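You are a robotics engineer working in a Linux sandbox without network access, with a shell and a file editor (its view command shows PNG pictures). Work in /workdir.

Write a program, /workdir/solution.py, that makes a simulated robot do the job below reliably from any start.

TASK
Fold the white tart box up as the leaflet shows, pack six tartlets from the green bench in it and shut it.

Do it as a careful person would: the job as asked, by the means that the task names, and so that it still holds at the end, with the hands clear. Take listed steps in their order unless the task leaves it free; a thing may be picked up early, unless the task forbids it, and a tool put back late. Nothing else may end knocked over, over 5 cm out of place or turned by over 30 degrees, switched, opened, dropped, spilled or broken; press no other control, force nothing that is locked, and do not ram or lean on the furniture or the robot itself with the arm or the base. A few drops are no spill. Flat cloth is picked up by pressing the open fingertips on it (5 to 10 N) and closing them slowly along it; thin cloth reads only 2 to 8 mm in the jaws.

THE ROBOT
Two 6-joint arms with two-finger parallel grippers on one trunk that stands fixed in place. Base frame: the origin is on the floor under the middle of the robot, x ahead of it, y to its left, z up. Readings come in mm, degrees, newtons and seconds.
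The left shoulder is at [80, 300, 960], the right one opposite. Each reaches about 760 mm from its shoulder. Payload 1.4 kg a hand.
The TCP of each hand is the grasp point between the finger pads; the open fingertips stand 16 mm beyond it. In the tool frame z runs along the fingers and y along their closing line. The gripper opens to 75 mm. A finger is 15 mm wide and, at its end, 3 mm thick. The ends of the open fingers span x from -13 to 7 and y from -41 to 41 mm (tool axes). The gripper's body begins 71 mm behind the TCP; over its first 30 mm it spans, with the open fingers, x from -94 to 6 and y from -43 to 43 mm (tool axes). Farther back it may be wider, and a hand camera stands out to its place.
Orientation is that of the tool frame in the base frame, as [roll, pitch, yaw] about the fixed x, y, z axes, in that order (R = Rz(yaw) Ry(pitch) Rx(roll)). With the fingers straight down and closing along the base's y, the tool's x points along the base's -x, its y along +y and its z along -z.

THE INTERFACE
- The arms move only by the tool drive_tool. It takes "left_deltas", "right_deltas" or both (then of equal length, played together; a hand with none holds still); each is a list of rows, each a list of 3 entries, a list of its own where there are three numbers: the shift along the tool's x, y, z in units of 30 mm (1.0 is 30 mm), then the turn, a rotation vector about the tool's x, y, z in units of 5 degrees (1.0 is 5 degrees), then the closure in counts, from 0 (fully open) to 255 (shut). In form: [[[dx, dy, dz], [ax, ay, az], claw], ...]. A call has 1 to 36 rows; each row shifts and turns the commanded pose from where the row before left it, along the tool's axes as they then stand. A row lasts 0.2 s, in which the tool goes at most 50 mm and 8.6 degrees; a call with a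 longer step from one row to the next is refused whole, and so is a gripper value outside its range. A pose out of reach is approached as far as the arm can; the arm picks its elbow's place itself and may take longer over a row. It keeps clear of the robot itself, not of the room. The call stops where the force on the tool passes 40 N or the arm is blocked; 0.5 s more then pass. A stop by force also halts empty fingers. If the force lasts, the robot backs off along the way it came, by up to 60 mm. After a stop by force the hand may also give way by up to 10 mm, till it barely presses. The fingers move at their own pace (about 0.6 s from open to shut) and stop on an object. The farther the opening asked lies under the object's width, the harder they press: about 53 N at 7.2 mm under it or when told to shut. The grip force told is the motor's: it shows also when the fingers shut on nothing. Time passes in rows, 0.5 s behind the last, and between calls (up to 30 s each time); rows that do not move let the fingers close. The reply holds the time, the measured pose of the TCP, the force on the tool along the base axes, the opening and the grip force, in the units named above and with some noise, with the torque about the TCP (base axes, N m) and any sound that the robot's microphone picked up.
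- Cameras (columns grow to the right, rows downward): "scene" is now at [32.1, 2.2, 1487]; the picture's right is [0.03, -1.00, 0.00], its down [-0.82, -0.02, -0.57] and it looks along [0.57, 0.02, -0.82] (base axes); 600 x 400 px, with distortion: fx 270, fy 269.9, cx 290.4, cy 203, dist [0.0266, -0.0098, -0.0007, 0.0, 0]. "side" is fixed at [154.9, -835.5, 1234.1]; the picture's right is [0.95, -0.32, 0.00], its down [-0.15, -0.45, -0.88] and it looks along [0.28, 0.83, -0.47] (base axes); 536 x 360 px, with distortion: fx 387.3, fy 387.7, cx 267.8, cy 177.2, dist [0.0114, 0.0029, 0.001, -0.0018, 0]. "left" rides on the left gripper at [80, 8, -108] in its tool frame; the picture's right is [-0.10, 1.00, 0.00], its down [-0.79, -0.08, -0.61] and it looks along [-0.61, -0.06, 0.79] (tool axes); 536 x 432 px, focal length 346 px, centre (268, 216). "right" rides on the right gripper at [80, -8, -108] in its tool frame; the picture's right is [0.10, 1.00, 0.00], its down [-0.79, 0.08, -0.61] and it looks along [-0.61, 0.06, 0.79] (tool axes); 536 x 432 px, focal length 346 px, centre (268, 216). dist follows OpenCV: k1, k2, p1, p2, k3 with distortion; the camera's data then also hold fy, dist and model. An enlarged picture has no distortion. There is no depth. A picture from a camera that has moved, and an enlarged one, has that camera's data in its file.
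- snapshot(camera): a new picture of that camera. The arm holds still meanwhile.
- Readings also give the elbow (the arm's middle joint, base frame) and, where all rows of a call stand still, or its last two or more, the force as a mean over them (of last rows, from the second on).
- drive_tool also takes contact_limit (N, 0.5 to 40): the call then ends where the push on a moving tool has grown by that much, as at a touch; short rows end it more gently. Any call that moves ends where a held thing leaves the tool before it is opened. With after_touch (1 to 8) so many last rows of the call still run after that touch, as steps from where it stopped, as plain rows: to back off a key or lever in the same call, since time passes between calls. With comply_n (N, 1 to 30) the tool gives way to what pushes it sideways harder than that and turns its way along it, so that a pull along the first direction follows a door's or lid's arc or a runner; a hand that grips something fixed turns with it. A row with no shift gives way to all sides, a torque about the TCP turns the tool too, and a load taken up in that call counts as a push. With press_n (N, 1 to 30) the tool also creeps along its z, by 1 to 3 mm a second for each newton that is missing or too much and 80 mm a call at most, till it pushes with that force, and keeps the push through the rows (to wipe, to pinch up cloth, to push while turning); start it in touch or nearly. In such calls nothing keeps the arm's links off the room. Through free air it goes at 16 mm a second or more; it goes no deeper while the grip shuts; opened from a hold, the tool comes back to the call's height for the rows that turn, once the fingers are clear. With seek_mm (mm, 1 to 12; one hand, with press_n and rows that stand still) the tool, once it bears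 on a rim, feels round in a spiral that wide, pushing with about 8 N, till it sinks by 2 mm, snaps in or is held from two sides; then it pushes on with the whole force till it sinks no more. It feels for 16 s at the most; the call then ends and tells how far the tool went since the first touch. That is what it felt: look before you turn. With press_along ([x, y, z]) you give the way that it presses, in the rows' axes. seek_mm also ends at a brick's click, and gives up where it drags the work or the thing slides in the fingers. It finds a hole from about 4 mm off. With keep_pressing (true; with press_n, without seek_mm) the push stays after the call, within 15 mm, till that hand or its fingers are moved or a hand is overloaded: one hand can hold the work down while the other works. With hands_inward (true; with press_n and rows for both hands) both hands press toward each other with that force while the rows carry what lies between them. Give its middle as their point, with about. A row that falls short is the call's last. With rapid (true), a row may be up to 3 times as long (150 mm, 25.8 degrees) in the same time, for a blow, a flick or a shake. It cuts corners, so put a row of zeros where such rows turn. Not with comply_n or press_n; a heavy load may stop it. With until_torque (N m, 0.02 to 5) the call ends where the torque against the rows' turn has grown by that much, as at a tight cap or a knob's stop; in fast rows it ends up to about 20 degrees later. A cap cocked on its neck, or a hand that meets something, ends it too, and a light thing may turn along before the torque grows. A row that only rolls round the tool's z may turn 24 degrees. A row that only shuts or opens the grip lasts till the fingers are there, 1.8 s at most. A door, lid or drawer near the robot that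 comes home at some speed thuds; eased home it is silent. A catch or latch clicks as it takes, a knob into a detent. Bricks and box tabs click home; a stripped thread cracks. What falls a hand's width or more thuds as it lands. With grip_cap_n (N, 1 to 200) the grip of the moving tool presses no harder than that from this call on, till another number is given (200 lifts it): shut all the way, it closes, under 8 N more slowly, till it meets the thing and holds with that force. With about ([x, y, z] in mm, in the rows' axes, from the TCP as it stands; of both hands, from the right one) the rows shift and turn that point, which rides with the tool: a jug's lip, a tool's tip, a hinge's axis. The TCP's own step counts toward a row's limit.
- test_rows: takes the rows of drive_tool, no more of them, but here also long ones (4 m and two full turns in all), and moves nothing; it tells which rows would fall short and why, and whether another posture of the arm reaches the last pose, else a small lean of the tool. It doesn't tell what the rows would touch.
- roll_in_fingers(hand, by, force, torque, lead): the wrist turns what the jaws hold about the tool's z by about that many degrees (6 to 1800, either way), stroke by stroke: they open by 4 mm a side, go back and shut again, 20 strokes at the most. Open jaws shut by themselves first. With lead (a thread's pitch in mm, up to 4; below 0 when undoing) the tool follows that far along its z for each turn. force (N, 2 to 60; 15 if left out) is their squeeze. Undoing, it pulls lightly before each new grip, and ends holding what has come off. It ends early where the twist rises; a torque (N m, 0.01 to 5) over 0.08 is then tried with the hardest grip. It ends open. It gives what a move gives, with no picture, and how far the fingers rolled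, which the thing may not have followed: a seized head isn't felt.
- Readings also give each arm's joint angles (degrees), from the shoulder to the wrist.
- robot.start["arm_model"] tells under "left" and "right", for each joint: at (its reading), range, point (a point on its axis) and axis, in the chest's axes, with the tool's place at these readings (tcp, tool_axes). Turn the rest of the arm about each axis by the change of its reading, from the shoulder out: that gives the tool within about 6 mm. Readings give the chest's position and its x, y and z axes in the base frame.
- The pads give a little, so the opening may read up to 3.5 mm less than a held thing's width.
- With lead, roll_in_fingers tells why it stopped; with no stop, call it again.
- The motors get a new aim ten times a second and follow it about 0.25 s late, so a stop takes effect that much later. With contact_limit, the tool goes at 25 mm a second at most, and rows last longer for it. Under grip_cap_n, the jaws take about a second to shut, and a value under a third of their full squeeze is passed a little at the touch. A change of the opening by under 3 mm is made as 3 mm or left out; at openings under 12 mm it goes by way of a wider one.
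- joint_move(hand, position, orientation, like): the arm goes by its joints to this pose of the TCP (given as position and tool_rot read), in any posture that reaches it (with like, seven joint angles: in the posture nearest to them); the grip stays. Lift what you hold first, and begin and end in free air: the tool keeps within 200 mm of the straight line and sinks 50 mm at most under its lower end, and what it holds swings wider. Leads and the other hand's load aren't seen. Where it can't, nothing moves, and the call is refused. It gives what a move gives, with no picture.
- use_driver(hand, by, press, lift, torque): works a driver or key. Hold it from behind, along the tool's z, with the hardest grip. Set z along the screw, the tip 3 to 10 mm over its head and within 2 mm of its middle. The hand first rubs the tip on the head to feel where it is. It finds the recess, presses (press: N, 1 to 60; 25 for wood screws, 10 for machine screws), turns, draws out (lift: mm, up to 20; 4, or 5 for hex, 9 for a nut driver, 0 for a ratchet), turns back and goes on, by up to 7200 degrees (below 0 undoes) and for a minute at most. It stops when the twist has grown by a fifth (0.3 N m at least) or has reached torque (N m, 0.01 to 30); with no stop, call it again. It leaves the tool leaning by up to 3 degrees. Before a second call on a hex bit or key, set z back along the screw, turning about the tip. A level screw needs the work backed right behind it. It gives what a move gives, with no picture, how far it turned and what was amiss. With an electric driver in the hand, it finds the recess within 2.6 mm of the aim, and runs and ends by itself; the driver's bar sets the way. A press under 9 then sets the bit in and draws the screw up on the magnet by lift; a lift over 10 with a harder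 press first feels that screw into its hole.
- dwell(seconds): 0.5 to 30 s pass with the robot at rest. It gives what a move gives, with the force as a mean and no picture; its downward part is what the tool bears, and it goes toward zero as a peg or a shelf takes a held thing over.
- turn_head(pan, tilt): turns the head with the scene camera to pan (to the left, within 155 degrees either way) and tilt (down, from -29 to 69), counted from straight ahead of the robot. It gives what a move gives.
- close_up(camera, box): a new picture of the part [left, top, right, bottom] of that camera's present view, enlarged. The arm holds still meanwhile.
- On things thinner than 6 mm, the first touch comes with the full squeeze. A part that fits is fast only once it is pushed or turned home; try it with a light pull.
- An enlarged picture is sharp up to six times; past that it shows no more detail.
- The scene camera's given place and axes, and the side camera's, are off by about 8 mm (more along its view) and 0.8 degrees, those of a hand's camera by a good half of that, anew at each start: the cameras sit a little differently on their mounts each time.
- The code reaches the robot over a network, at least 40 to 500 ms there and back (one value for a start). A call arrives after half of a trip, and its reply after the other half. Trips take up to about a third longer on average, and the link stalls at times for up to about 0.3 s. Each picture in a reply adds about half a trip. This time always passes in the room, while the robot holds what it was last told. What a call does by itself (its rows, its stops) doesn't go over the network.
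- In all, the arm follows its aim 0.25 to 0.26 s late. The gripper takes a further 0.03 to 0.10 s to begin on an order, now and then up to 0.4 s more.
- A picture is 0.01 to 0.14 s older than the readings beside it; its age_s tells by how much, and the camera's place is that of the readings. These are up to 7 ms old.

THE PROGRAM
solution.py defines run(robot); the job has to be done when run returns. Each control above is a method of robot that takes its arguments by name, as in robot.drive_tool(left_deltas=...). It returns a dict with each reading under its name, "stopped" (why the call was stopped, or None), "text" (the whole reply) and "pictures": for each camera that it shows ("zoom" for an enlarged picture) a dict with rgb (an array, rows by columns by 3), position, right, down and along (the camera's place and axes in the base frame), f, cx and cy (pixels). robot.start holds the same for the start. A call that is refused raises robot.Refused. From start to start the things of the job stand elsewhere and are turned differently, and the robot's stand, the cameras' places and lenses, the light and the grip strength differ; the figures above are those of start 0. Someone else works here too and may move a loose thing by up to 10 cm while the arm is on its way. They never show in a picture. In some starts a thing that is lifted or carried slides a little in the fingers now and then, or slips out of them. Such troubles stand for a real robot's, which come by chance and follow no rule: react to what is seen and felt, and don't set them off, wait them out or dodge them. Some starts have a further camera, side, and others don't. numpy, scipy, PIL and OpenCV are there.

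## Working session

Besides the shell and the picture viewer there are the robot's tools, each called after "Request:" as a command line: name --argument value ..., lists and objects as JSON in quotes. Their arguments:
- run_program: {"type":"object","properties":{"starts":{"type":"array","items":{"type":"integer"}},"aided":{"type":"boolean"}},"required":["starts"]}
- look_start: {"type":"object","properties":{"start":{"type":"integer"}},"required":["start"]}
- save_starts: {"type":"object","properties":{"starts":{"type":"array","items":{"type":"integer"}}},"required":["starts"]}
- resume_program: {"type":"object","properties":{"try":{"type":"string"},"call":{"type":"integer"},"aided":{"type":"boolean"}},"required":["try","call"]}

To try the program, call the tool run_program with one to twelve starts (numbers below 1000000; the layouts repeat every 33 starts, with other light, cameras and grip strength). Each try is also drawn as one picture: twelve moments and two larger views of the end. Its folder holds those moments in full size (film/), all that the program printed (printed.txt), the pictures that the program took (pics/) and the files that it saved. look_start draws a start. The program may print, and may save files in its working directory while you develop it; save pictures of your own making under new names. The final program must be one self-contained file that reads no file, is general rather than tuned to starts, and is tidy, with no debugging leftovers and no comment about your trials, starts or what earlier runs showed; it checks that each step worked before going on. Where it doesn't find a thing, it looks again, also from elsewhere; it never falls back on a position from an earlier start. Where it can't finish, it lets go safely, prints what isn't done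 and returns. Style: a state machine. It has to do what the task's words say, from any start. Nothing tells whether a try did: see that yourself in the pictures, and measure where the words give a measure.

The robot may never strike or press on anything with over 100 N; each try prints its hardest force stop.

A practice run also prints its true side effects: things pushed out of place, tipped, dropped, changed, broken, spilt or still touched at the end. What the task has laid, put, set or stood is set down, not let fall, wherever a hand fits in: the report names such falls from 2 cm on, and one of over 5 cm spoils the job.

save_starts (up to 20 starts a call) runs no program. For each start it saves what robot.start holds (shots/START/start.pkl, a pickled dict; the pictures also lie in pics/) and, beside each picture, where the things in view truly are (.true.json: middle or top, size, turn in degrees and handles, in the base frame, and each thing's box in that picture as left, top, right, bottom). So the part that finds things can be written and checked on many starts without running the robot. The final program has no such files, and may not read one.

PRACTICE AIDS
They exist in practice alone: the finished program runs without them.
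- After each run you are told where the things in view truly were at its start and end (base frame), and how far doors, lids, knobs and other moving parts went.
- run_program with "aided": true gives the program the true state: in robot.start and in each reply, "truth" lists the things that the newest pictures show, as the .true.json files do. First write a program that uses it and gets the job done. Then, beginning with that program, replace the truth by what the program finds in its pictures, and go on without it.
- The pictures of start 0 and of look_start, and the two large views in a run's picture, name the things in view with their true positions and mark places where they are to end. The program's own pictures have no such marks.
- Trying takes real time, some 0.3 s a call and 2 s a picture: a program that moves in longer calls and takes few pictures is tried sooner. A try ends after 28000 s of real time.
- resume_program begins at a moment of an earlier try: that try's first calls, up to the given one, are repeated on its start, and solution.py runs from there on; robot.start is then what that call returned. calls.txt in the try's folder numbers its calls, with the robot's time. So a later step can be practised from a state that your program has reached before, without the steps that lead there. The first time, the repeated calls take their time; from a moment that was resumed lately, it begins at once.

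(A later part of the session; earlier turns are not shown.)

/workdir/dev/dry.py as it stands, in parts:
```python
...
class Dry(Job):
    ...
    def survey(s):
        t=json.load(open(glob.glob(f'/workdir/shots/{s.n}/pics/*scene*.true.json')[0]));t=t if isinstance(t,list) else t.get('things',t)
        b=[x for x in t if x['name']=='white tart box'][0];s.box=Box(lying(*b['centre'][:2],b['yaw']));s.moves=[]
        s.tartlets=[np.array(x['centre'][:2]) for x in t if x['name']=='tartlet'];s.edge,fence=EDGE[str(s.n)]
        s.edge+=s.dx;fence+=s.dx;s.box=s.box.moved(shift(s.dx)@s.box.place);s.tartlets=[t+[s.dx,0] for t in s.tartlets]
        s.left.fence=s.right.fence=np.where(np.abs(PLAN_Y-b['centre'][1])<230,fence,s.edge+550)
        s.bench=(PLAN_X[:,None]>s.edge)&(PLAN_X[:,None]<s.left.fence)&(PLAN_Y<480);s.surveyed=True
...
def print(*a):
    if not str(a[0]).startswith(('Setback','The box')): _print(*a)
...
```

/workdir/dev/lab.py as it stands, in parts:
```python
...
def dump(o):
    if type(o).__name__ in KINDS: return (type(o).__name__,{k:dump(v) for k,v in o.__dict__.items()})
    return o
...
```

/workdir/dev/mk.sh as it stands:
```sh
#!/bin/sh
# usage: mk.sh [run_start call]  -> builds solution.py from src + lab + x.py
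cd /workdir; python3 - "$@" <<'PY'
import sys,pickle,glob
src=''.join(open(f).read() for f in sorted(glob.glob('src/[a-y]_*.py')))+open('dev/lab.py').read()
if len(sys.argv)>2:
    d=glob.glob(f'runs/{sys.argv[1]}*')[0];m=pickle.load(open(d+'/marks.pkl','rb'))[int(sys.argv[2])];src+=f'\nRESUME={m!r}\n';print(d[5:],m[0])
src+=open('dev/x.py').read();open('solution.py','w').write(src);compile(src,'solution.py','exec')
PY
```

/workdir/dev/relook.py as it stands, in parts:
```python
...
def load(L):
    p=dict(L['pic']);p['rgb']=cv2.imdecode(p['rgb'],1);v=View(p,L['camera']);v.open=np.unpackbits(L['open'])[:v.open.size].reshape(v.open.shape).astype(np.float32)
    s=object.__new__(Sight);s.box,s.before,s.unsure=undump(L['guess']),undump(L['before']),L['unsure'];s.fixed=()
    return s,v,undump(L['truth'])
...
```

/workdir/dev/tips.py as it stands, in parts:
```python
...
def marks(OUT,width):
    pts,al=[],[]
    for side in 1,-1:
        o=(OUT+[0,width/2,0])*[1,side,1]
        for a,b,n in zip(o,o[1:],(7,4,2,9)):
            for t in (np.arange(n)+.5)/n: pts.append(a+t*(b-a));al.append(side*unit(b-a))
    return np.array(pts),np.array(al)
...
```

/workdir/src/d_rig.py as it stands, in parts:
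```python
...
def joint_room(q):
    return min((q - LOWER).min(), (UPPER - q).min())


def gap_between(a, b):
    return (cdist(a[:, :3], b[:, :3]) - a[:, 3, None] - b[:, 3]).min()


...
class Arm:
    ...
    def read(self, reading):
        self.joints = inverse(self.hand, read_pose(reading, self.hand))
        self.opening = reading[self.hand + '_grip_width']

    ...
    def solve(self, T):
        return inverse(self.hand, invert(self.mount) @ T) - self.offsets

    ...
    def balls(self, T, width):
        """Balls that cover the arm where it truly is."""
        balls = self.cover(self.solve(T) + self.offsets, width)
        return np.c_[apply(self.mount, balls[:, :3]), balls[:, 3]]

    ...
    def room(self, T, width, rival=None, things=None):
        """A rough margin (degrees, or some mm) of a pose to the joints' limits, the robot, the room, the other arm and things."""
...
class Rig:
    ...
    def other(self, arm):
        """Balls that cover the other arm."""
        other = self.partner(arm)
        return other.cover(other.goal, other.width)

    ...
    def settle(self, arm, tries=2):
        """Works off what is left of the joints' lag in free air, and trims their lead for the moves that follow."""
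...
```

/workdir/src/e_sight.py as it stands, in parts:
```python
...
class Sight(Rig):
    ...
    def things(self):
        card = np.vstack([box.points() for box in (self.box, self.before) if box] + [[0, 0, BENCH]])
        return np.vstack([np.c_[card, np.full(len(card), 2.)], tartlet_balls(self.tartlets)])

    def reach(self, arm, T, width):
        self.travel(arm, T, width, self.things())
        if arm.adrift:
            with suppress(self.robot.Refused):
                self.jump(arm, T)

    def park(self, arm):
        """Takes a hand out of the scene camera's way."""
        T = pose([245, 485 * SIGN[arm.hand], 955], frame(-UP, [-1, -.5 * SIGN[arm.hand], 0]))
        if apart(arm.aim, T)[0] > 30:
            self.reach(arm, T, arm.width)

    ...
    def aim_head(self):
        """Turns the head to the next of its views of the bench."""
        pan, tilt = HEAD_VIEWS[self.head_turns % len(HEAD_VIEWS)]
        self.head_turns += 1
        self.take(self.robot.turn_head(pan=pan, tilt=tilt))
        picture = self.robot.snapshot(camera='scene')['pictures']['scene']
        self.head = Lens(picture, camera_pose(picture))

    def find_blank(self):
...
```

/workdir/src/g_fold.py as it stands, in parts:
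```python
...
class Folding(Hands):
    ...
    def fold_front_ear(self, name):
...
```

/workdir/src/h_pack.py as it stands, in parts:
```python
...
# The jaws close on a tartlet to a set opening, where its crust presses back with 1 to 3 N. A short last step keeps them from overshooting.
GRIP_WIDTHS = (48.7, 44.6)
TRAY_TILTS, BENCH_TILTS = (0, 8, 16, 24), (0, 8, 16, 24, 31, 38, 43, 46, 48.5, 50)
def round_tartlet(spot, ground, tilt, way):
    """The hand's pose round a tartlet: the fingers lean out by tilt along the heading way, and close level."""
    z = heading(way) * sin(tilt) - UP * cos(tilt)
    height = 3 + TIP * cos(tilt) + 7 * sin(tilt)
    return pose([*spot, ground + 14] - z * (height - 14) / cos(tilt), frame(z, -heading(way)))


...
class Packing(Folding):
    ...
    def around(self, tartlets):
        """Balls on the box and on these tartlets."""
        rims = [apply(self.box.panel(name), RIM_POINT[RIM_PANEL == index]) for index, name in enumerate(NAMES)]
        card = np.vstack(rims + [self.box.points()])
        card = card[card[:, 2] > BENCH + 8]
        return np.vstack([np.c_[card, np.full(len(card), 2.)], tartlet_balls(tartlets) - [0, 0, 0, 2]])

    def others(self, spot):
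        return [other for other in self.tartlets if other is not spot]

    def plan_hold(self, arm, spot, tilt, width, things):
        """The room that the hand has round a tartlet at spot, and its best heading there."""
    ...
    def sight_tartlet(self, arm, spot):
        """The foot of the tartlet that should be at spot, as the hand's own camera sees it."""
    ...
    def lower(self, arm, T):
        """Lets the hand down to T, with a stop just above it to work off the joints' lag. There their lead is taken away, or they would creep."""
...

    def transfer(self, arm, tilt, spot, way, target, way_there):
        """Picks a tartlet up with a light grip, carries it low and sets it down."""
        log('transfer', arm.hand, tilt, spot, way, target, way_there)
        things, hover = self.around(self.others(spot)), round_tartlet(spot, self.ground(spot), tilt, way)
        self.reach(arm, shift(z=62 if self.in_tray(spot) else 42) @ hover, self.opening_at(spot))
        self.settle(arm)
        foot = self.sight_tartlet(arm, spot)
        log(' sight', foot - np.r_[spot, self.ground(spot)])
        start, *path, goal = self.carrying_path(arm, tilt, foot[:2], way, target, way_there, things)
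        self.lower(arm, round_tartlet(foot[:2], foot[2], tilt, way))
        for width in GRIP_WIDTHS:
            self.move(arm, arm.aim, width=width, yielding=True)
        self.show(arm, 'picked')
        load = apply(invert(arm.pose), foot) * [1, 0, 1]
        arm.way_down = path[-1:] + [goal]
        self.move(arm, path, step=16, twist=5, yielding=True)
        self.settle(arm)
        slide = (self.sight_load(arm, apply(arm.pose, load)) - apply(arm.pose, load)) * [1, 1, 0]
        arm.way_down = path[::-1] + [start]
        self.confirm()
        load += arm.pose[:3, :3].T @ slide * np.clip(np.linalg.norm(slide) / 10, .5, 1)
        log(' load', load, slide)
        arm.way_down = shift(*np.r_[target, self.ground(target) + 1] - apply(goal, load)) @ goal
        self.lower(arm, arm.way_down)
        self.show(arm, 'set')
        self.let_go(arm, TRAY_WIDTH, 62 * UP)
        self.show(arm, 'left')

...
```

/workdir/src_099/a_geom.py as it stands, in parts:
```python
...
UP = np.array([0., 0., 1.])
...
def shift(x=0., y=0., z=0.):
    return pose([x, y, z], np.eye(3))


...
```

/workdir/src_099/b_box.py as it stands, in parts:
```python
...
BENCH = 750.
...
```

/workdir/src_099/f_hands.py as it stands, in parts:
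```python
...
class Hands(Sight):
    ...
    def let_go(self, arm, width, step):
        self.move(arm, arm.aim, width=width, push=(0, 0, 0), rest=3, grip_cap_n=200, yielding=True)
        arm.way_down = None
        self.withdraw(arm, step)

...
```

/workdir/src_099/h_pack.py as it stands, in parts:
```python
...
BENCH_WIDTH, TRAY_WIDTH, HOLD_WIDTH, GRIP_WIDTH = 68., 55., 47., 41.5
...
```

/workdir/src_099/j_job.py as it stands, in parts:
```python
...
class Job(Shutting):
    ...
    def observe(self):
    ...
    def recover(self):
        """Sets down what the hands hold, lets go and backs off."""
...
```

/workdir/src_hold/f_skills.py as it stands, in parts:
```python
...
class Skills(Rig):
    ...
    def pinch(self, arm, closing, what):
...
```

```bash
cd /workdir && cat dev/dry.py; cat src/b_box.py; ls dev
```

```text
# kinematic dry run of the whole job over saved layouts: arms go where they are told, looks return what is expected
import os;os.environ['OMP_NUM_THREADS']=os.environ['OPENBLAS_NUM_THREADS']='1'
import glob,sys,json,pickle,time,traceback
exec(''.join(open(f).read() for f in sorted(glob.glob('/workdir/src/[a-y]_*.py'))))
np.set_printoptions(precision=0,suppress=True,linewidth=200)
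V='-v' in sys.argv
def log(*a):
    if not a: return
    if V: print('   ',*[round(float(x),1) if isinstance(x,(float,np.floating)) else x for x in a])
EDGE=json.load(open('/workdir/dev/edges.json'))
class Fake:
    class Refused(Exception): pass
    def __getattr__(s,k): return lambda **kw:{'text':'every row is in reach'}
class Dry(Job):
    def report(s,*a):pass
    def __init__(s,n,dx=0,seed=0):
        s.dx=dx;s.dice=np.random.default_rng(seed+n);s.seen=None;s.brought=0;r=Fake();r.start=pickle.load(open(f'/workdir/shots/{n}/start.pkl','rb'));super().__init__(r);s.n=n;s.rows=0;s.bad=[]
    def send(s,arm,commands,**k):
        arm.joints=arm.goal.copy();s.rows+=len(commands)+3
        if k.get('grip_cap_n')==15: s.hold=50
        if k.get('grip_cap_n')==200: s.hold=2.2
        if k.get('grip_cap_n')==5: s.clicks=2
        arm.opening=max(arm.width,getattr(s,'hold',2.2))
    def jump(s,arm,T): arm.goal=arm.joints=arm.solve(T);arm.adrift=False
    def take(s,r):pass
    def show(s,*a):pass
    def note(s,*a):pass
    def sight_load(s,arm,foot):return foot
    def mark(s,n):log('@',n)
    def confirm(s):pass
    def check_pinch(s,*a):pass
    def find_tartlets(s):pass
    def sight_tartlet(s,arm,spot):return np.r_[spot,s.ground(spot)]
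    def look(s,lifted=False):
        if s.before is not None and apart(s.before.place,s.box.place)[0]>3 and not lifted:
            s.brought+=1;s.box=s.box.moved(shift(*s.dice.normal(0,5,2))@s.box.place@spin(UP,s.dice.normal(0,2.2)))
        s.before,s.unsure=None,()
    def prise(s,name,*a):
        super().prise(name,*a);s.box=s.box.bent({name:max(s.box.angles[name],23)})
    def transfer(s,*a):
        super().transfer(*a);s.tartlets=[t if t is not a[2] else a[4].copy() for t in s.tartlets];s.moves.append(a[0].hand[0]+str(a[1])+('' if s.in_tray(a[4]) else 'b'))
    def trouble(s,e):
        s.bad.append((s.states()[s.state].goal,str(e),[f.name for f in traceback.extract_tb(e.__traceback__)][1:4]));raise SystemExit
    def survey(s):
        t=json.load(open(glob.glob(f'/workdir/shots/{s.n}/pics/*scene*.true.json')[0]));t=t if isinstance(t,list) else t.get('things',t)
        b=[x for x in t if x['name']=='white tart box'][0];s.box=Box(lying(*b['centre'][:2],b['yaw']));s.moves=[]
        s.tartlets=[np.array(x['centre'][:2]) for x in t if x['name']=='tartlet'];s.edge,fence=EDGE[str(s.n)]
        s.edge+=s.dx;fence+=s.dx;s.box=s.box.moved(shift(s.dx)@s.box.place);s.tartlets=[t+[s.dx,0] for t in s.tartlets]
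        s.left.fence=s.right.fence=np.where(np.abs(PLAN_Y-b['centre'][1])<230,fence,s.edge+550)
        s.bench=(PLAN_X[:,None]>s.edge)&(PLAN_X[:,None]<s.left.fence)&(PLAN_Y<480);s.surveyed=True
_print=print
def print(*a):
    if not str(a[0]).startswith(('Setback','The box')): _print(*a)
def one(a):
    n,dx,seed=(list(map(int,a.split(':')))+[0,0])[:3]
    s=Dry(n,dx,seed);t=time.time()
    try: s.work()
    except SystemExit: pass
    print(a,s.edge,f'{time.time()-t:.0f}s rows {s.rows} brought {s.brought}',' '.join(s.moves),s.bad or 'ok');sys.stdout.flush()
import multiprocessing as mp
jobs=[a for a in sys.argv[1:] if a[0].isdigit()] or [str(i) for i in range(20)]
if len(jobs)==1: one(jobs[0])
else:
    with mp.Pool(2) as p: p.map(one,jobs,1)
# ------------------------------------------------------------------ the box

BENCH = 750.
CARD = 2.75


def mirrored(half):
    return half + [(-x, y) for x, y in half[::-1]]


def one_side(tag, s):
    def flip(points):
        return [(s * x, y) for x, y in points]
    return {
        tag + ' side': ('floor', (s * 103.5, 0), (s, 0), flip([(103.5, -76.2), (152.1, -76.2), (152.1, 76), (103.5, 76)])),
        tag + ' front ear': (tag + ' side', (s * 103.5, -76.2), (0, -1),
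                             flip([(106.5, -76.2), (106.5, -134.7), (140.3, -134.7), (150.2, -114.6), (150.2, -76.2)])),
        tag + ' back ear': (tag + ' side', (s * 103.5, 76), (0, 1),
                            flip([(106.5, 76), (150.2, 76), (150.2, 111.8), (140.2, 131.9), (106.5, 131.9)])),
        tag + ' wing': ('lid', (s * 100, 200), (s, 0),
                        flip([(100, 134), (104.2, 135), (111.6, 137.5), (122.7, 149), (131.7, 162.8), (139.7, 178.7),
                              (139.7, 252.3), (100, 268)])),
    }


# The flat blank: x toward the robot, y toward the lid, the origin under the middle of the floor.
# name: (the panel it hangs on, a point of the crease, the way from the crease into the panel, outline)
PANELS = {
    'floor': (None, (0, 0), (1, 0), mirrored([(103.5, -79), (103.5, 79)])),
    'front wall': ('floor', (0, -79), (0, -1), mirrored([(105, -128.6), (105, -79)])),
    'wall top': ('front wall', (0, -128.6), (0, -1), mirrored([(101, -134.6), (101, -128.6)])),
    'inner wall': ('wall top', (0, -134.6), (0, -1),
                   mirrored([(39.5, -180.7), (41.5, -183.7), (72, -183.7), (73.5, -180.7), (97.9, -180.7), (101, -134.6)])),
    'back wall': ('floor', (0, 79), (0, 1), mirrored([(103.5, 79), (103.5, 128.6)])),
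    'lid': ('back wall', (0, 128.6), (0, 1), mirrored([(100, 128.6), (100, 275.9)])),
    'flap': ('lid', (0, 275.9), (0, 1), mirrored([(93.8, 275.9), (82.6, 315)])),
    **one_side('near', 1), **one_side('far', -1),
}
FRONT = ('front wall', 'inner wall')
LID = ('back wall', 'lid', 'flap')

# A crease's frame on the flat blank: x points into the panel, y along the crease, z off the inner face.
CREASES = {name: pose([*point, CARD / 2], frame(UP, [*way, 0])) for name, (_, point, way, _) in PANELS.items()}
OUTLINES = {name: np.array([(x, y, CARD / 2) for x, y in panel[3]]) for name, panel in PANELS.items()}
WIDTHS = {name: apply(invert(CREASES[name]), OUTLINES[name])[:, 0].max() for name in PANELS}


def hanging_on(name):
    """A panel and all that moves with it."""
    return [name] + [other for child, panel in PANELS.items() if panel[0] == name for other in hanging_on(child)]


def scatter(name, spacing=14):
    """Points all over a panel of the flat blank."""
    outline = OUTLINES[name]
    rim = [np.linspace(a, b, int(np.linalg.norm(b - a) / spacing) + 1, endpoint=False)
           for a, b in zip(outline, np.roll(outline, -1, 0))]
    (x0, y0, _), (x1, y1, _) = outline.min(0), outline.max(0)
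    inside = [(x, y, CARD / 2) for x in np.arange(x0, x1, spacing) for y in np.arange(y0, y1, spacing)
              if cv2.pointPolygonTest(outline[:, :2].astype(np.float32), (x, y), True) > spacing / 2]
    return np.vstack(rim + inside)


SCATTER = {name: scatter(name) for name in PANELS}


class Box:
    """Where the blank lies and how far each of its creases is folded."""

    def __init__(self, place, angles=None):
        self.place = place
        self.angles = {**dict.fromkeys(PANELS, 0.), **(angles or {})}
        self.motions = {'floor': place}

    def bent(self, angles):
        return Box(self.place, {**self.angles, **angles})

    def moved(self, place):
        return Box(place, self.angles)

    def crease(self, name):
        return self.panel(PANELS[name][0]) @ CREASES[name]

    def panel(self, name):
        """The motion that takes a panel from the flat blank to where it is."""
        if name not in self.motions:
            self.motions[name] = self.crease(name) @ spin([0, -1, 0], self.angles[name]) @ invert(CREASES[name])
        return self.motions[name]

    def points(self, spared=()):
        return np.vstack([apply(self.panel(name), SCATTER[name]) for name in PANELS if name not in spared])


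def lying(x, y, yaw):
    return pose([x, y, BENCH], turn(UP, yaw))


def levelled(place):
    return lying(*place[:2, 3], bearing(place[:, 0]))


def sprung(angle):
    """Where a crease comes to rest that was folded this far."""
    return max(0.6 * (angle - 14), 0)


ba.py
boxm.py
cal.py
cal2.py
dry.py
e1.py
e2.py
e3.py
e4.py
e5.py
e6.py
edges.json
exp_base.py
f.sh
feas.py
feas2.py
final.py
fitflat.py
fits.pkl
gapfit.py
gapfit2.py
handeye.py
handpic.py
kin.py
lab.py
last.sh
lib.py
mk.sh
mkr.py
mont.py
off.py
rect.npy
rect.py
relook.py
t.py
t2.py
tips.py
tips2.py
vis.py
x.py
x0.py
x_normal.py
x_pinch106.py
```

View /tmp/a.png

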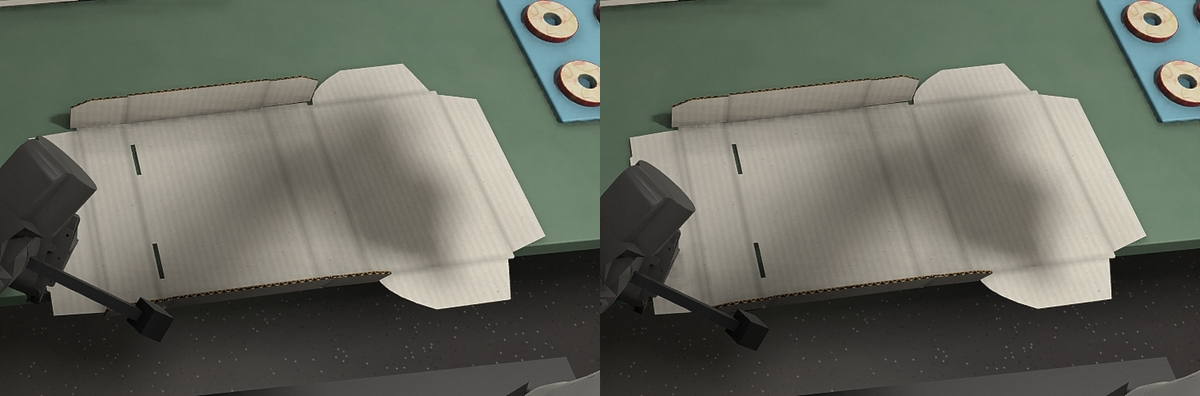

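```bash
cd /workdir && cat > dev/offl.py <<'E'
# offline: a Job in the state of a mark, with a fake robot
import os;os.environ['OMP_NUM_THREADS']=os.environ['OPENBLAS_NUM_THREADS']='1'
import glob,sys,json,pickle,time,traceback,zlib
exec(''.join(open(f).read() for f in sorted(glob.glob('/workdir/src/[a-y]_*.py'))))
np.set_printoptions(precision=0,suppress=True,linewidth=200)
def log(*a):
    if a: print('   ',*[round(float(x),1) if isinstance(x,(float,np.floating)) else x for x in a])
KINDS=('Arm','Box','Lens')
def undump(o):
    if isinstance(o,tuple) and len(o)==2 and isinstance(o[0],str) and o[0] in KINDS:
        x=object.__new__(globals()[o[0]]); x.__dict__.update({k:undump(v) for k,v in o[1].items()}); return x
    return o
class Fake:
    class Refused(Exception): pass
    def __getattr__(s,k): return lambda **kw:{'text':'every row is in reach'}
class Off(Job):
    def __init__(s,run,call):
        m=pickle.load(open(f'/workdir/runs/{run}/marks.pkl','rb'));s.calls=sorted(m)
        d=pickle.loads(zlib.decompress(m[call if call>0 else s.calls[call]][1]));s._truth=d.pop('_truth');s.__dict__.update({k:undump(v) for k,v in d.items()});s.robot=Fake()
    def send(s,arm,commands,**k): arm.joints=arm.goal.copy();arm.opening=max(arm.width,2.2)
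    def jump(s,arm,T): arm.goal=arm.joints=arm.solve(T);arm.adrift=False
    def take(s,r):pass
    def show(s,*a):pass
    def note(s,*a):pass
    def mark(s,n):pass
    def report(s,*a):pass
    def confirm(s):pass
    def check_pinch(s,*a):pass
    def look(s,lifted=False): s.before,s.unsure=None,()
E
cat > /tmp/t.py <<'E'
exec(open('/workdir/dev/offl.py').read())
class T(Off):
    def move(s,arm,path,**k):
        if k.get('step')==45:
            print('travel',arm.hand,arm.adrift)
            for P in path: print(P[:3,3],arm.solve(P),round(gap_between(arm.balls(P,arm.width),s.things())),round(arm.room(P,arm.width,s.other(arm))))
        super().move(arm,path,**k)
s=T('105_start33',183)
s.fold_front_ear('far front ear')
E
python3 /tmp/t.py 2>&1 | head -60
```

```text
travel left False
[269. 472. 944.] [-37.  10. 102.  70.  91.  -8.] 250 18
[293. 455. 933.] [-32.  11. 103.  66.  92.  -1.] 223 22
[316. 435. 922.] [-27.  12. 104.  63.  93.   5.] 195 25
[337. 413. 911.] [-22.  13. 105.  59.  94.  12.] 168 29
[356. 388. 900.] [-17.  15. 106.  55.  94.  18.] 142 33
[374. 362. 890.] [-12.  16. 107.  51.  95.  25.] 117 37
[389. 333. 880.] [ -7.  17. 108.  48.  96.  32.] 97 40
[402. 302. 871.] [ -2.  18. 109.  44.  97.  38.] 84 44
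[411. 269. 861.] [  3.  19. 110.  40.  98.  45.] 76 48
[418. 236. 853.] [  8.  20. 112.  36.  99.  51.] 77 52
[422. 201. 845.] [ 13.  21. 113.  33. 100.  58.] 66 55
[422. 166. 838.] [ 18.  22. 114.  29. 100.  64.] 54 54
[419. 131. 831.] [ 23.  23. 115.  25. 101.  71.] 52 47
[413.  95. 825.] [ 28.  24. 116.  21. 102.  78.] 61 40
[403.  61. 820.] [ 33.  25. 117.  17. 103.  84.] 84 34
[390.  27. 815.] [ 38.  26. 118.  14. 104.  91.] 76 27
[373.  -5. 811.] [ 43.  27. 119.  10. 105.  97.] 53 21
[354. -36. 808.] [ 48.  28. 120.   6. 106. 104.] 39 14
[331. -65. 806.] [ 53.  29. 121.   2. 107. 111.] 36 7
    far front ear -1.0 (12, 86, 1, 0)
travel right False
[ 270. -474.  952.] [-39.  10. 100.  70.  90.  -7.] 178 18
[ 296. -460.  948.] [-34.  13.  97.  70.  90.   0.] 171 18
[ 320. -443.  944.] [-30.  16.  95.  70.  90.   8.] 166 18
[ 344. -425.  938.] [-26.  19.  92.  70.  90.  16.] 165 18
[ 367. -404.  933.] [-22.  22.  90.  70.  90.  23.] 162 18
[ 389. -380.  926.] [-18.  25.  87.  70.  90.  31.] 143 18
[ 409. -355.  919.] [-13.  27.  84.  70.  89.  38.] 121 18
[ 427. -327.  911.] [-9. 30. 82. 69. 89. 46.] 104 19
[ 443. -298.  902.] [-5. 33. 79. 69. 89. 54.] 88 19
[ 456. -267.  893.] [-1. 36. 77. 69. 89. 61.] 75 19
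[ 468. -235.  884.] [ 3. 39. 74. 69. 89. 69.] 64 19
[ 476. -202.  873.] [ 8. 42. 72. 69. 89. 76.] 54 19
[ 481. -168.  862.] [12. 45. 69. 69. 89. 84.] 44 19
[ 484. -134.  850.] [16. 48. 66. 69. 89. 91.] 35 19
[483. -99. 838.] [20. 51. 64. 69. 88. 99.] 24 19
```

```bash
cd /workdir && python3 - <<'E'
import pickle,glob,numpy as np
np.set_printoptions(precision=1,suppress=True,linewidth=200)
D=[x for f in glob.glob('runs/106_*/pinch.pkl') for x in pickle.load(open(f,'rb'))]
for v in 'abd':
    d=np.array([x[1:] for x in D if x[0]==v])
    print(v,len(d),'stops',np.bincount(d[:,2].astype(int)))
    for name,c in(('dur',3),('w1',4),('g1',5),('w2',6),('g2',7)): print('  ',name,np.percentile(d[:,c],[0,1,5,25,50,75,95,99,100]))
d=np.array([x[1:] for x in D if x[0]=='d'])
print(d[:40,2:])
E
ls -d runs/106_* runs/10[0-4]_* | tr '\n' ' '; stat -c '%y %n' runs/106_*/solution.py runs/106_*/film.png | cut -c12-19,36-
```

```text
a 160 stops [62  7 91]
   dur [0.9 0.9 1.  1.2 1.5 1.7 2.  3.7 5.8]
   w1 [37.4 40.3 42.4 43.  44.  44.2 45.2 45.3 45.4]
   g1 [ 0.   0.   0.   0.5  1.   1.5  2.5  8.1 17.8]
   w2 [41.1 42.4 42.5 43.2 44.  44.1 44.5 44.8 45.3]
   g2 [ 0.   0.   0.1  0.6  1.1  1.6  2.6  3.1 11.5]
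b 160 stops [73 87]
   dur [0.8 0.8 0.9 1.  1.4 1.6 1.8 3.4 5.6]
   w1 [40.4 42.  42.6 43.4 44.  44.2 44.8 45.3 45.4]
   g1 [0.  0.  0.  0.5 0.9 1.6 2.2 3.1 6.7]
   w2 [41.8 42.4 42.6 43.5 44.  44.2 44.5 44.8 45.5]
   g2 [ 0.   0.   0.   0.6  1.1  1.5  2.2  6.8 27.9]
d 160 stops [61  1 18 56 22  2]
   dur [0.9 1.  1.  1.5 1.7 1.9 2.3 4.5 6.8]
   w1 [42.  42.3 42.6 43.5 44.  44.4 45.1 45.4 45.6]
   g1 [0.  0.  0.  0.3 0.8 1.5 2.3 2.6 2.9]
   w2 [42.4 42.5 42.6 43.4 44.  44.2 44.5 44.9 45.1]
   g2 [0.  0.  0.  0.4 0.9 1.3 2.2 2.9 3. ]
[[ 2.   1.7 43.3  2.5 43.3  1.7]
 [ 0.   2.2 44.5  1.3 44.5  1.4]
 [ 3.   1.7 44.1  1.3 44.1  1. ]
 [ 5.   1.5 44.5  1.1 44.5  1. ]
 [ 2.   1.9 45.6  0.8 44.5  0.4]
 [ 4.   1.7 44.5  0.6 44.5  0.8]
 [ 4.   1.3 44.5  0.  44.5  0.8]
 [ 0.   3.  44.5  0.5 44.5  0.9]
 [ 3.   1.8 43.7  1.1 43.7  1.9]
 [ 0.   2.2 44.5  1.4 44.5  1.3]
 [ 0.   2.  44.5  1.6 44.5  1.8]
 [ 4.   1.9 44.1  1.3 44.1  1.2]
 [ 3.   1.8 44.1  0.6 44.1  1.1]
 [ 4.   1.2 42.9  1.6 42.9  2.2]
 [ 3.   1.8 44.1  1.  44.1  1.2]
 [ 3.   1.8 44.1  0.9 44.1  1.1]
 [ 2.   1.6 42.9  2.2 42.9  1.7]
 [ 3.   1.3 44.1  1.8 44.1  1.5]
 [ 3.   1.1 43.3  1.  43.3  1.3]
 [ 0.   6.8 44.5  1.  44.5  0.5]
 [ 2.   1.8 42.6  2.2 42.6  1.6]
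 [ 3.   1.9 44.1  0.7 44.1  0.5]
 [ 0.   2.4 42.6  1.2 42.6  1.3]
 [ 2.   1.8 42.6  1.7 42.6  1.1]
 [ 2.   1.1 43.3  1.5 43.3  1.9]
 [ 4.   1.2 44.1  2.1 44.5  2.4]
 [ 3.   1.3 42.6  2.3 42.6  2.7]
 [ 3.   1.1 43.7  1.9 43.7  1.4]
 [ 0.   2.1 44.5  0.6 44.5  0.4]
 [ 0.   2.2 44.5  0.6 44.5  0.6]
 [ 3.   1.8 44.5  0.5 44.5  0.3]
 [ 0.   2.  44.8  0.  44.1  0.9]
 [ 5.   1.4 44.5  1.4 44.5  2.1]
 [ 4.   1.7 45.2  0.3 43.7  1.2]
 [ 3.   1.5 44.1  2.  44.1  2.1]
 [ 3.   1.3 44.1  1.6 44.1  2.2]
 [ 4.   1.7 44.1  0.5 44.1  0.1]
 [ 3.   1.7 44.5  0.8 44.1  0. ]
 [ 4.   1.8 44.1  1.1 44.1  0.5]
 [ 3.   1.8 44.1  0.2 44.1  0.3]]
runs/100_start1 runs/100_start14 runs/100_start19 runs/100_start2 runs/101_start1 runs/101_start19 runs/101_start2 runs/102_start1 runs/102_start14 runs/102_start19 runs/102_start8 runs/103_start14 runs/103_start8 runs/104_start14 runs/104_start8 runs/106_start12 runs/106_start3 runs/106_start5 runs/106_start9 03:45:52 runs/106_start12/solution.py
03:45:53 runs/106_start3/solution.py
03:45:52 runs/106_start5/solution.py
03:45:52 runs/106_start9/solution.py
00:00:00 runs/106_start12/film.png
00:00:00 runs/106_start3/film.png
00:00:00 runs/106_start5/film.png
00:00:00 runs/106_start9/film.png
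```

```bash
cd /workdir && cat /tmp/ed1.py 2>/dev/null || cat > /tmp/ed1.py <<'E'
def sub(path,old,new):
    path='/workdir/src/'+path if not path.startswith('/') else path
    s=open(path).read(); assert s.count(old)==1,(s.count(old),old); open(path,'w').write(s.replace(old,new))
E
```

```text
def sub(path, old, new, count=1):
    s = open(path).read()
    assert s.count(old) >= 1, (path, old[:70])
    assert count != 1 or s.count(old) == 1, ('ambiguous', path, old[:70])
    open(path, 'w').write(s.replace(old, new))
```

```bash
cd /workdir && python3 - <<'E'
exec(open('/tmp/ed1.py').read())
sub('src/h_pack.py','''        for width in GRIP_WIDTHS:
            self.move(arm, arm.aim, width=width, yielding=True)
''','''        self.grasp(arm)
''')
sub('src/h_pack.py','''    def transfer(self, arm''','''    def grasp(self, arm):
        """Closes the jaws lightly. The last step is made in rows that creep upward, as a row that only shuts may squeeze on."""
        self.move(arm, arm.aim, width=NEAR_WIDTH, yielding=True)
        arm.width = GRIP_WIDTH
        self.send(arm, [(arm.command @ shift(z=-.1 * count), GRIP_WIDTH) for count in range(1, 7)], yielding=True)

    def transfer(self, arm''')
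sub('src/h_pack.py','GRIP_WIDTHS = (48.7, 44.6)','NEAR_WIDTH, GRIP_WIDTH = 48.7, 44.5')
E
cat > dev/x.py <<'E'
class X(Lab,Job):
    def main(s):
        s.aim_head(); s.find_blank()
        for _ in range(3):
            try: s.survey(); break
            except Setback: pass
        s.observe()
        dice=np.random.default_rng(1); out=[]
        for n,spot in enumerate(list(s.tartlets)):
            things=s.around(s.others(spot)); plans=[]
            for arm in s.left,s.right:
                for tilt in (0,8,16,24):
                    room,way=s.plan_hold(arm,spot,tilt,68,things)
                    if room>4: plans.append((min(room,8)-tilt/30,len(plans),arm,tilt,way))
            if not plans: continue
            _,_,arm,tilt,way=max(plans)
            try:
                s.reach(arm,shift(z=42)@round_tartlet(spot,BENCH,tilt,way),68); s.settle(arm)
                foot=s.sight_tartlet(arm,spot); T=round_tartlet(foot[:2],foot[2],tilt,way); s.lower(arm,T)
                for i in range(14):
                    P=round_tartlet(foot[:2],foot[2],tilt,way+dice.uniform(-14,14))
                    if joint_room(arm.solve(P))<2: P=T
                    s.move(arm,[(arm.aim,62)]*2+[P,P],rest=0,yielding=True)
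                    s.grasp(arm); a=(arm.opening,s.reading[arm.hand+'_gripper_force'])
                    s.move(arm,[shift(z=z)@P for z in (4,8,12,12,8,4,0)],yielding=True)
                    out.append((n,i,*a,arm.opening,s.reading[arm.hand+'_gripper_force'])); pickle.dump(out,open('pinch.pkl','wb'))
                s.let_go(arm,60,62*UP); s.park(arm)
            except Setback as e:
                log('setback',e); s.recover(); s.park(arm)
E
sed -i 's/^        s.aim_head(); s.find_blank()$//' dev/x.py; sh dev/mk.sh
```

```text
(no output)
```

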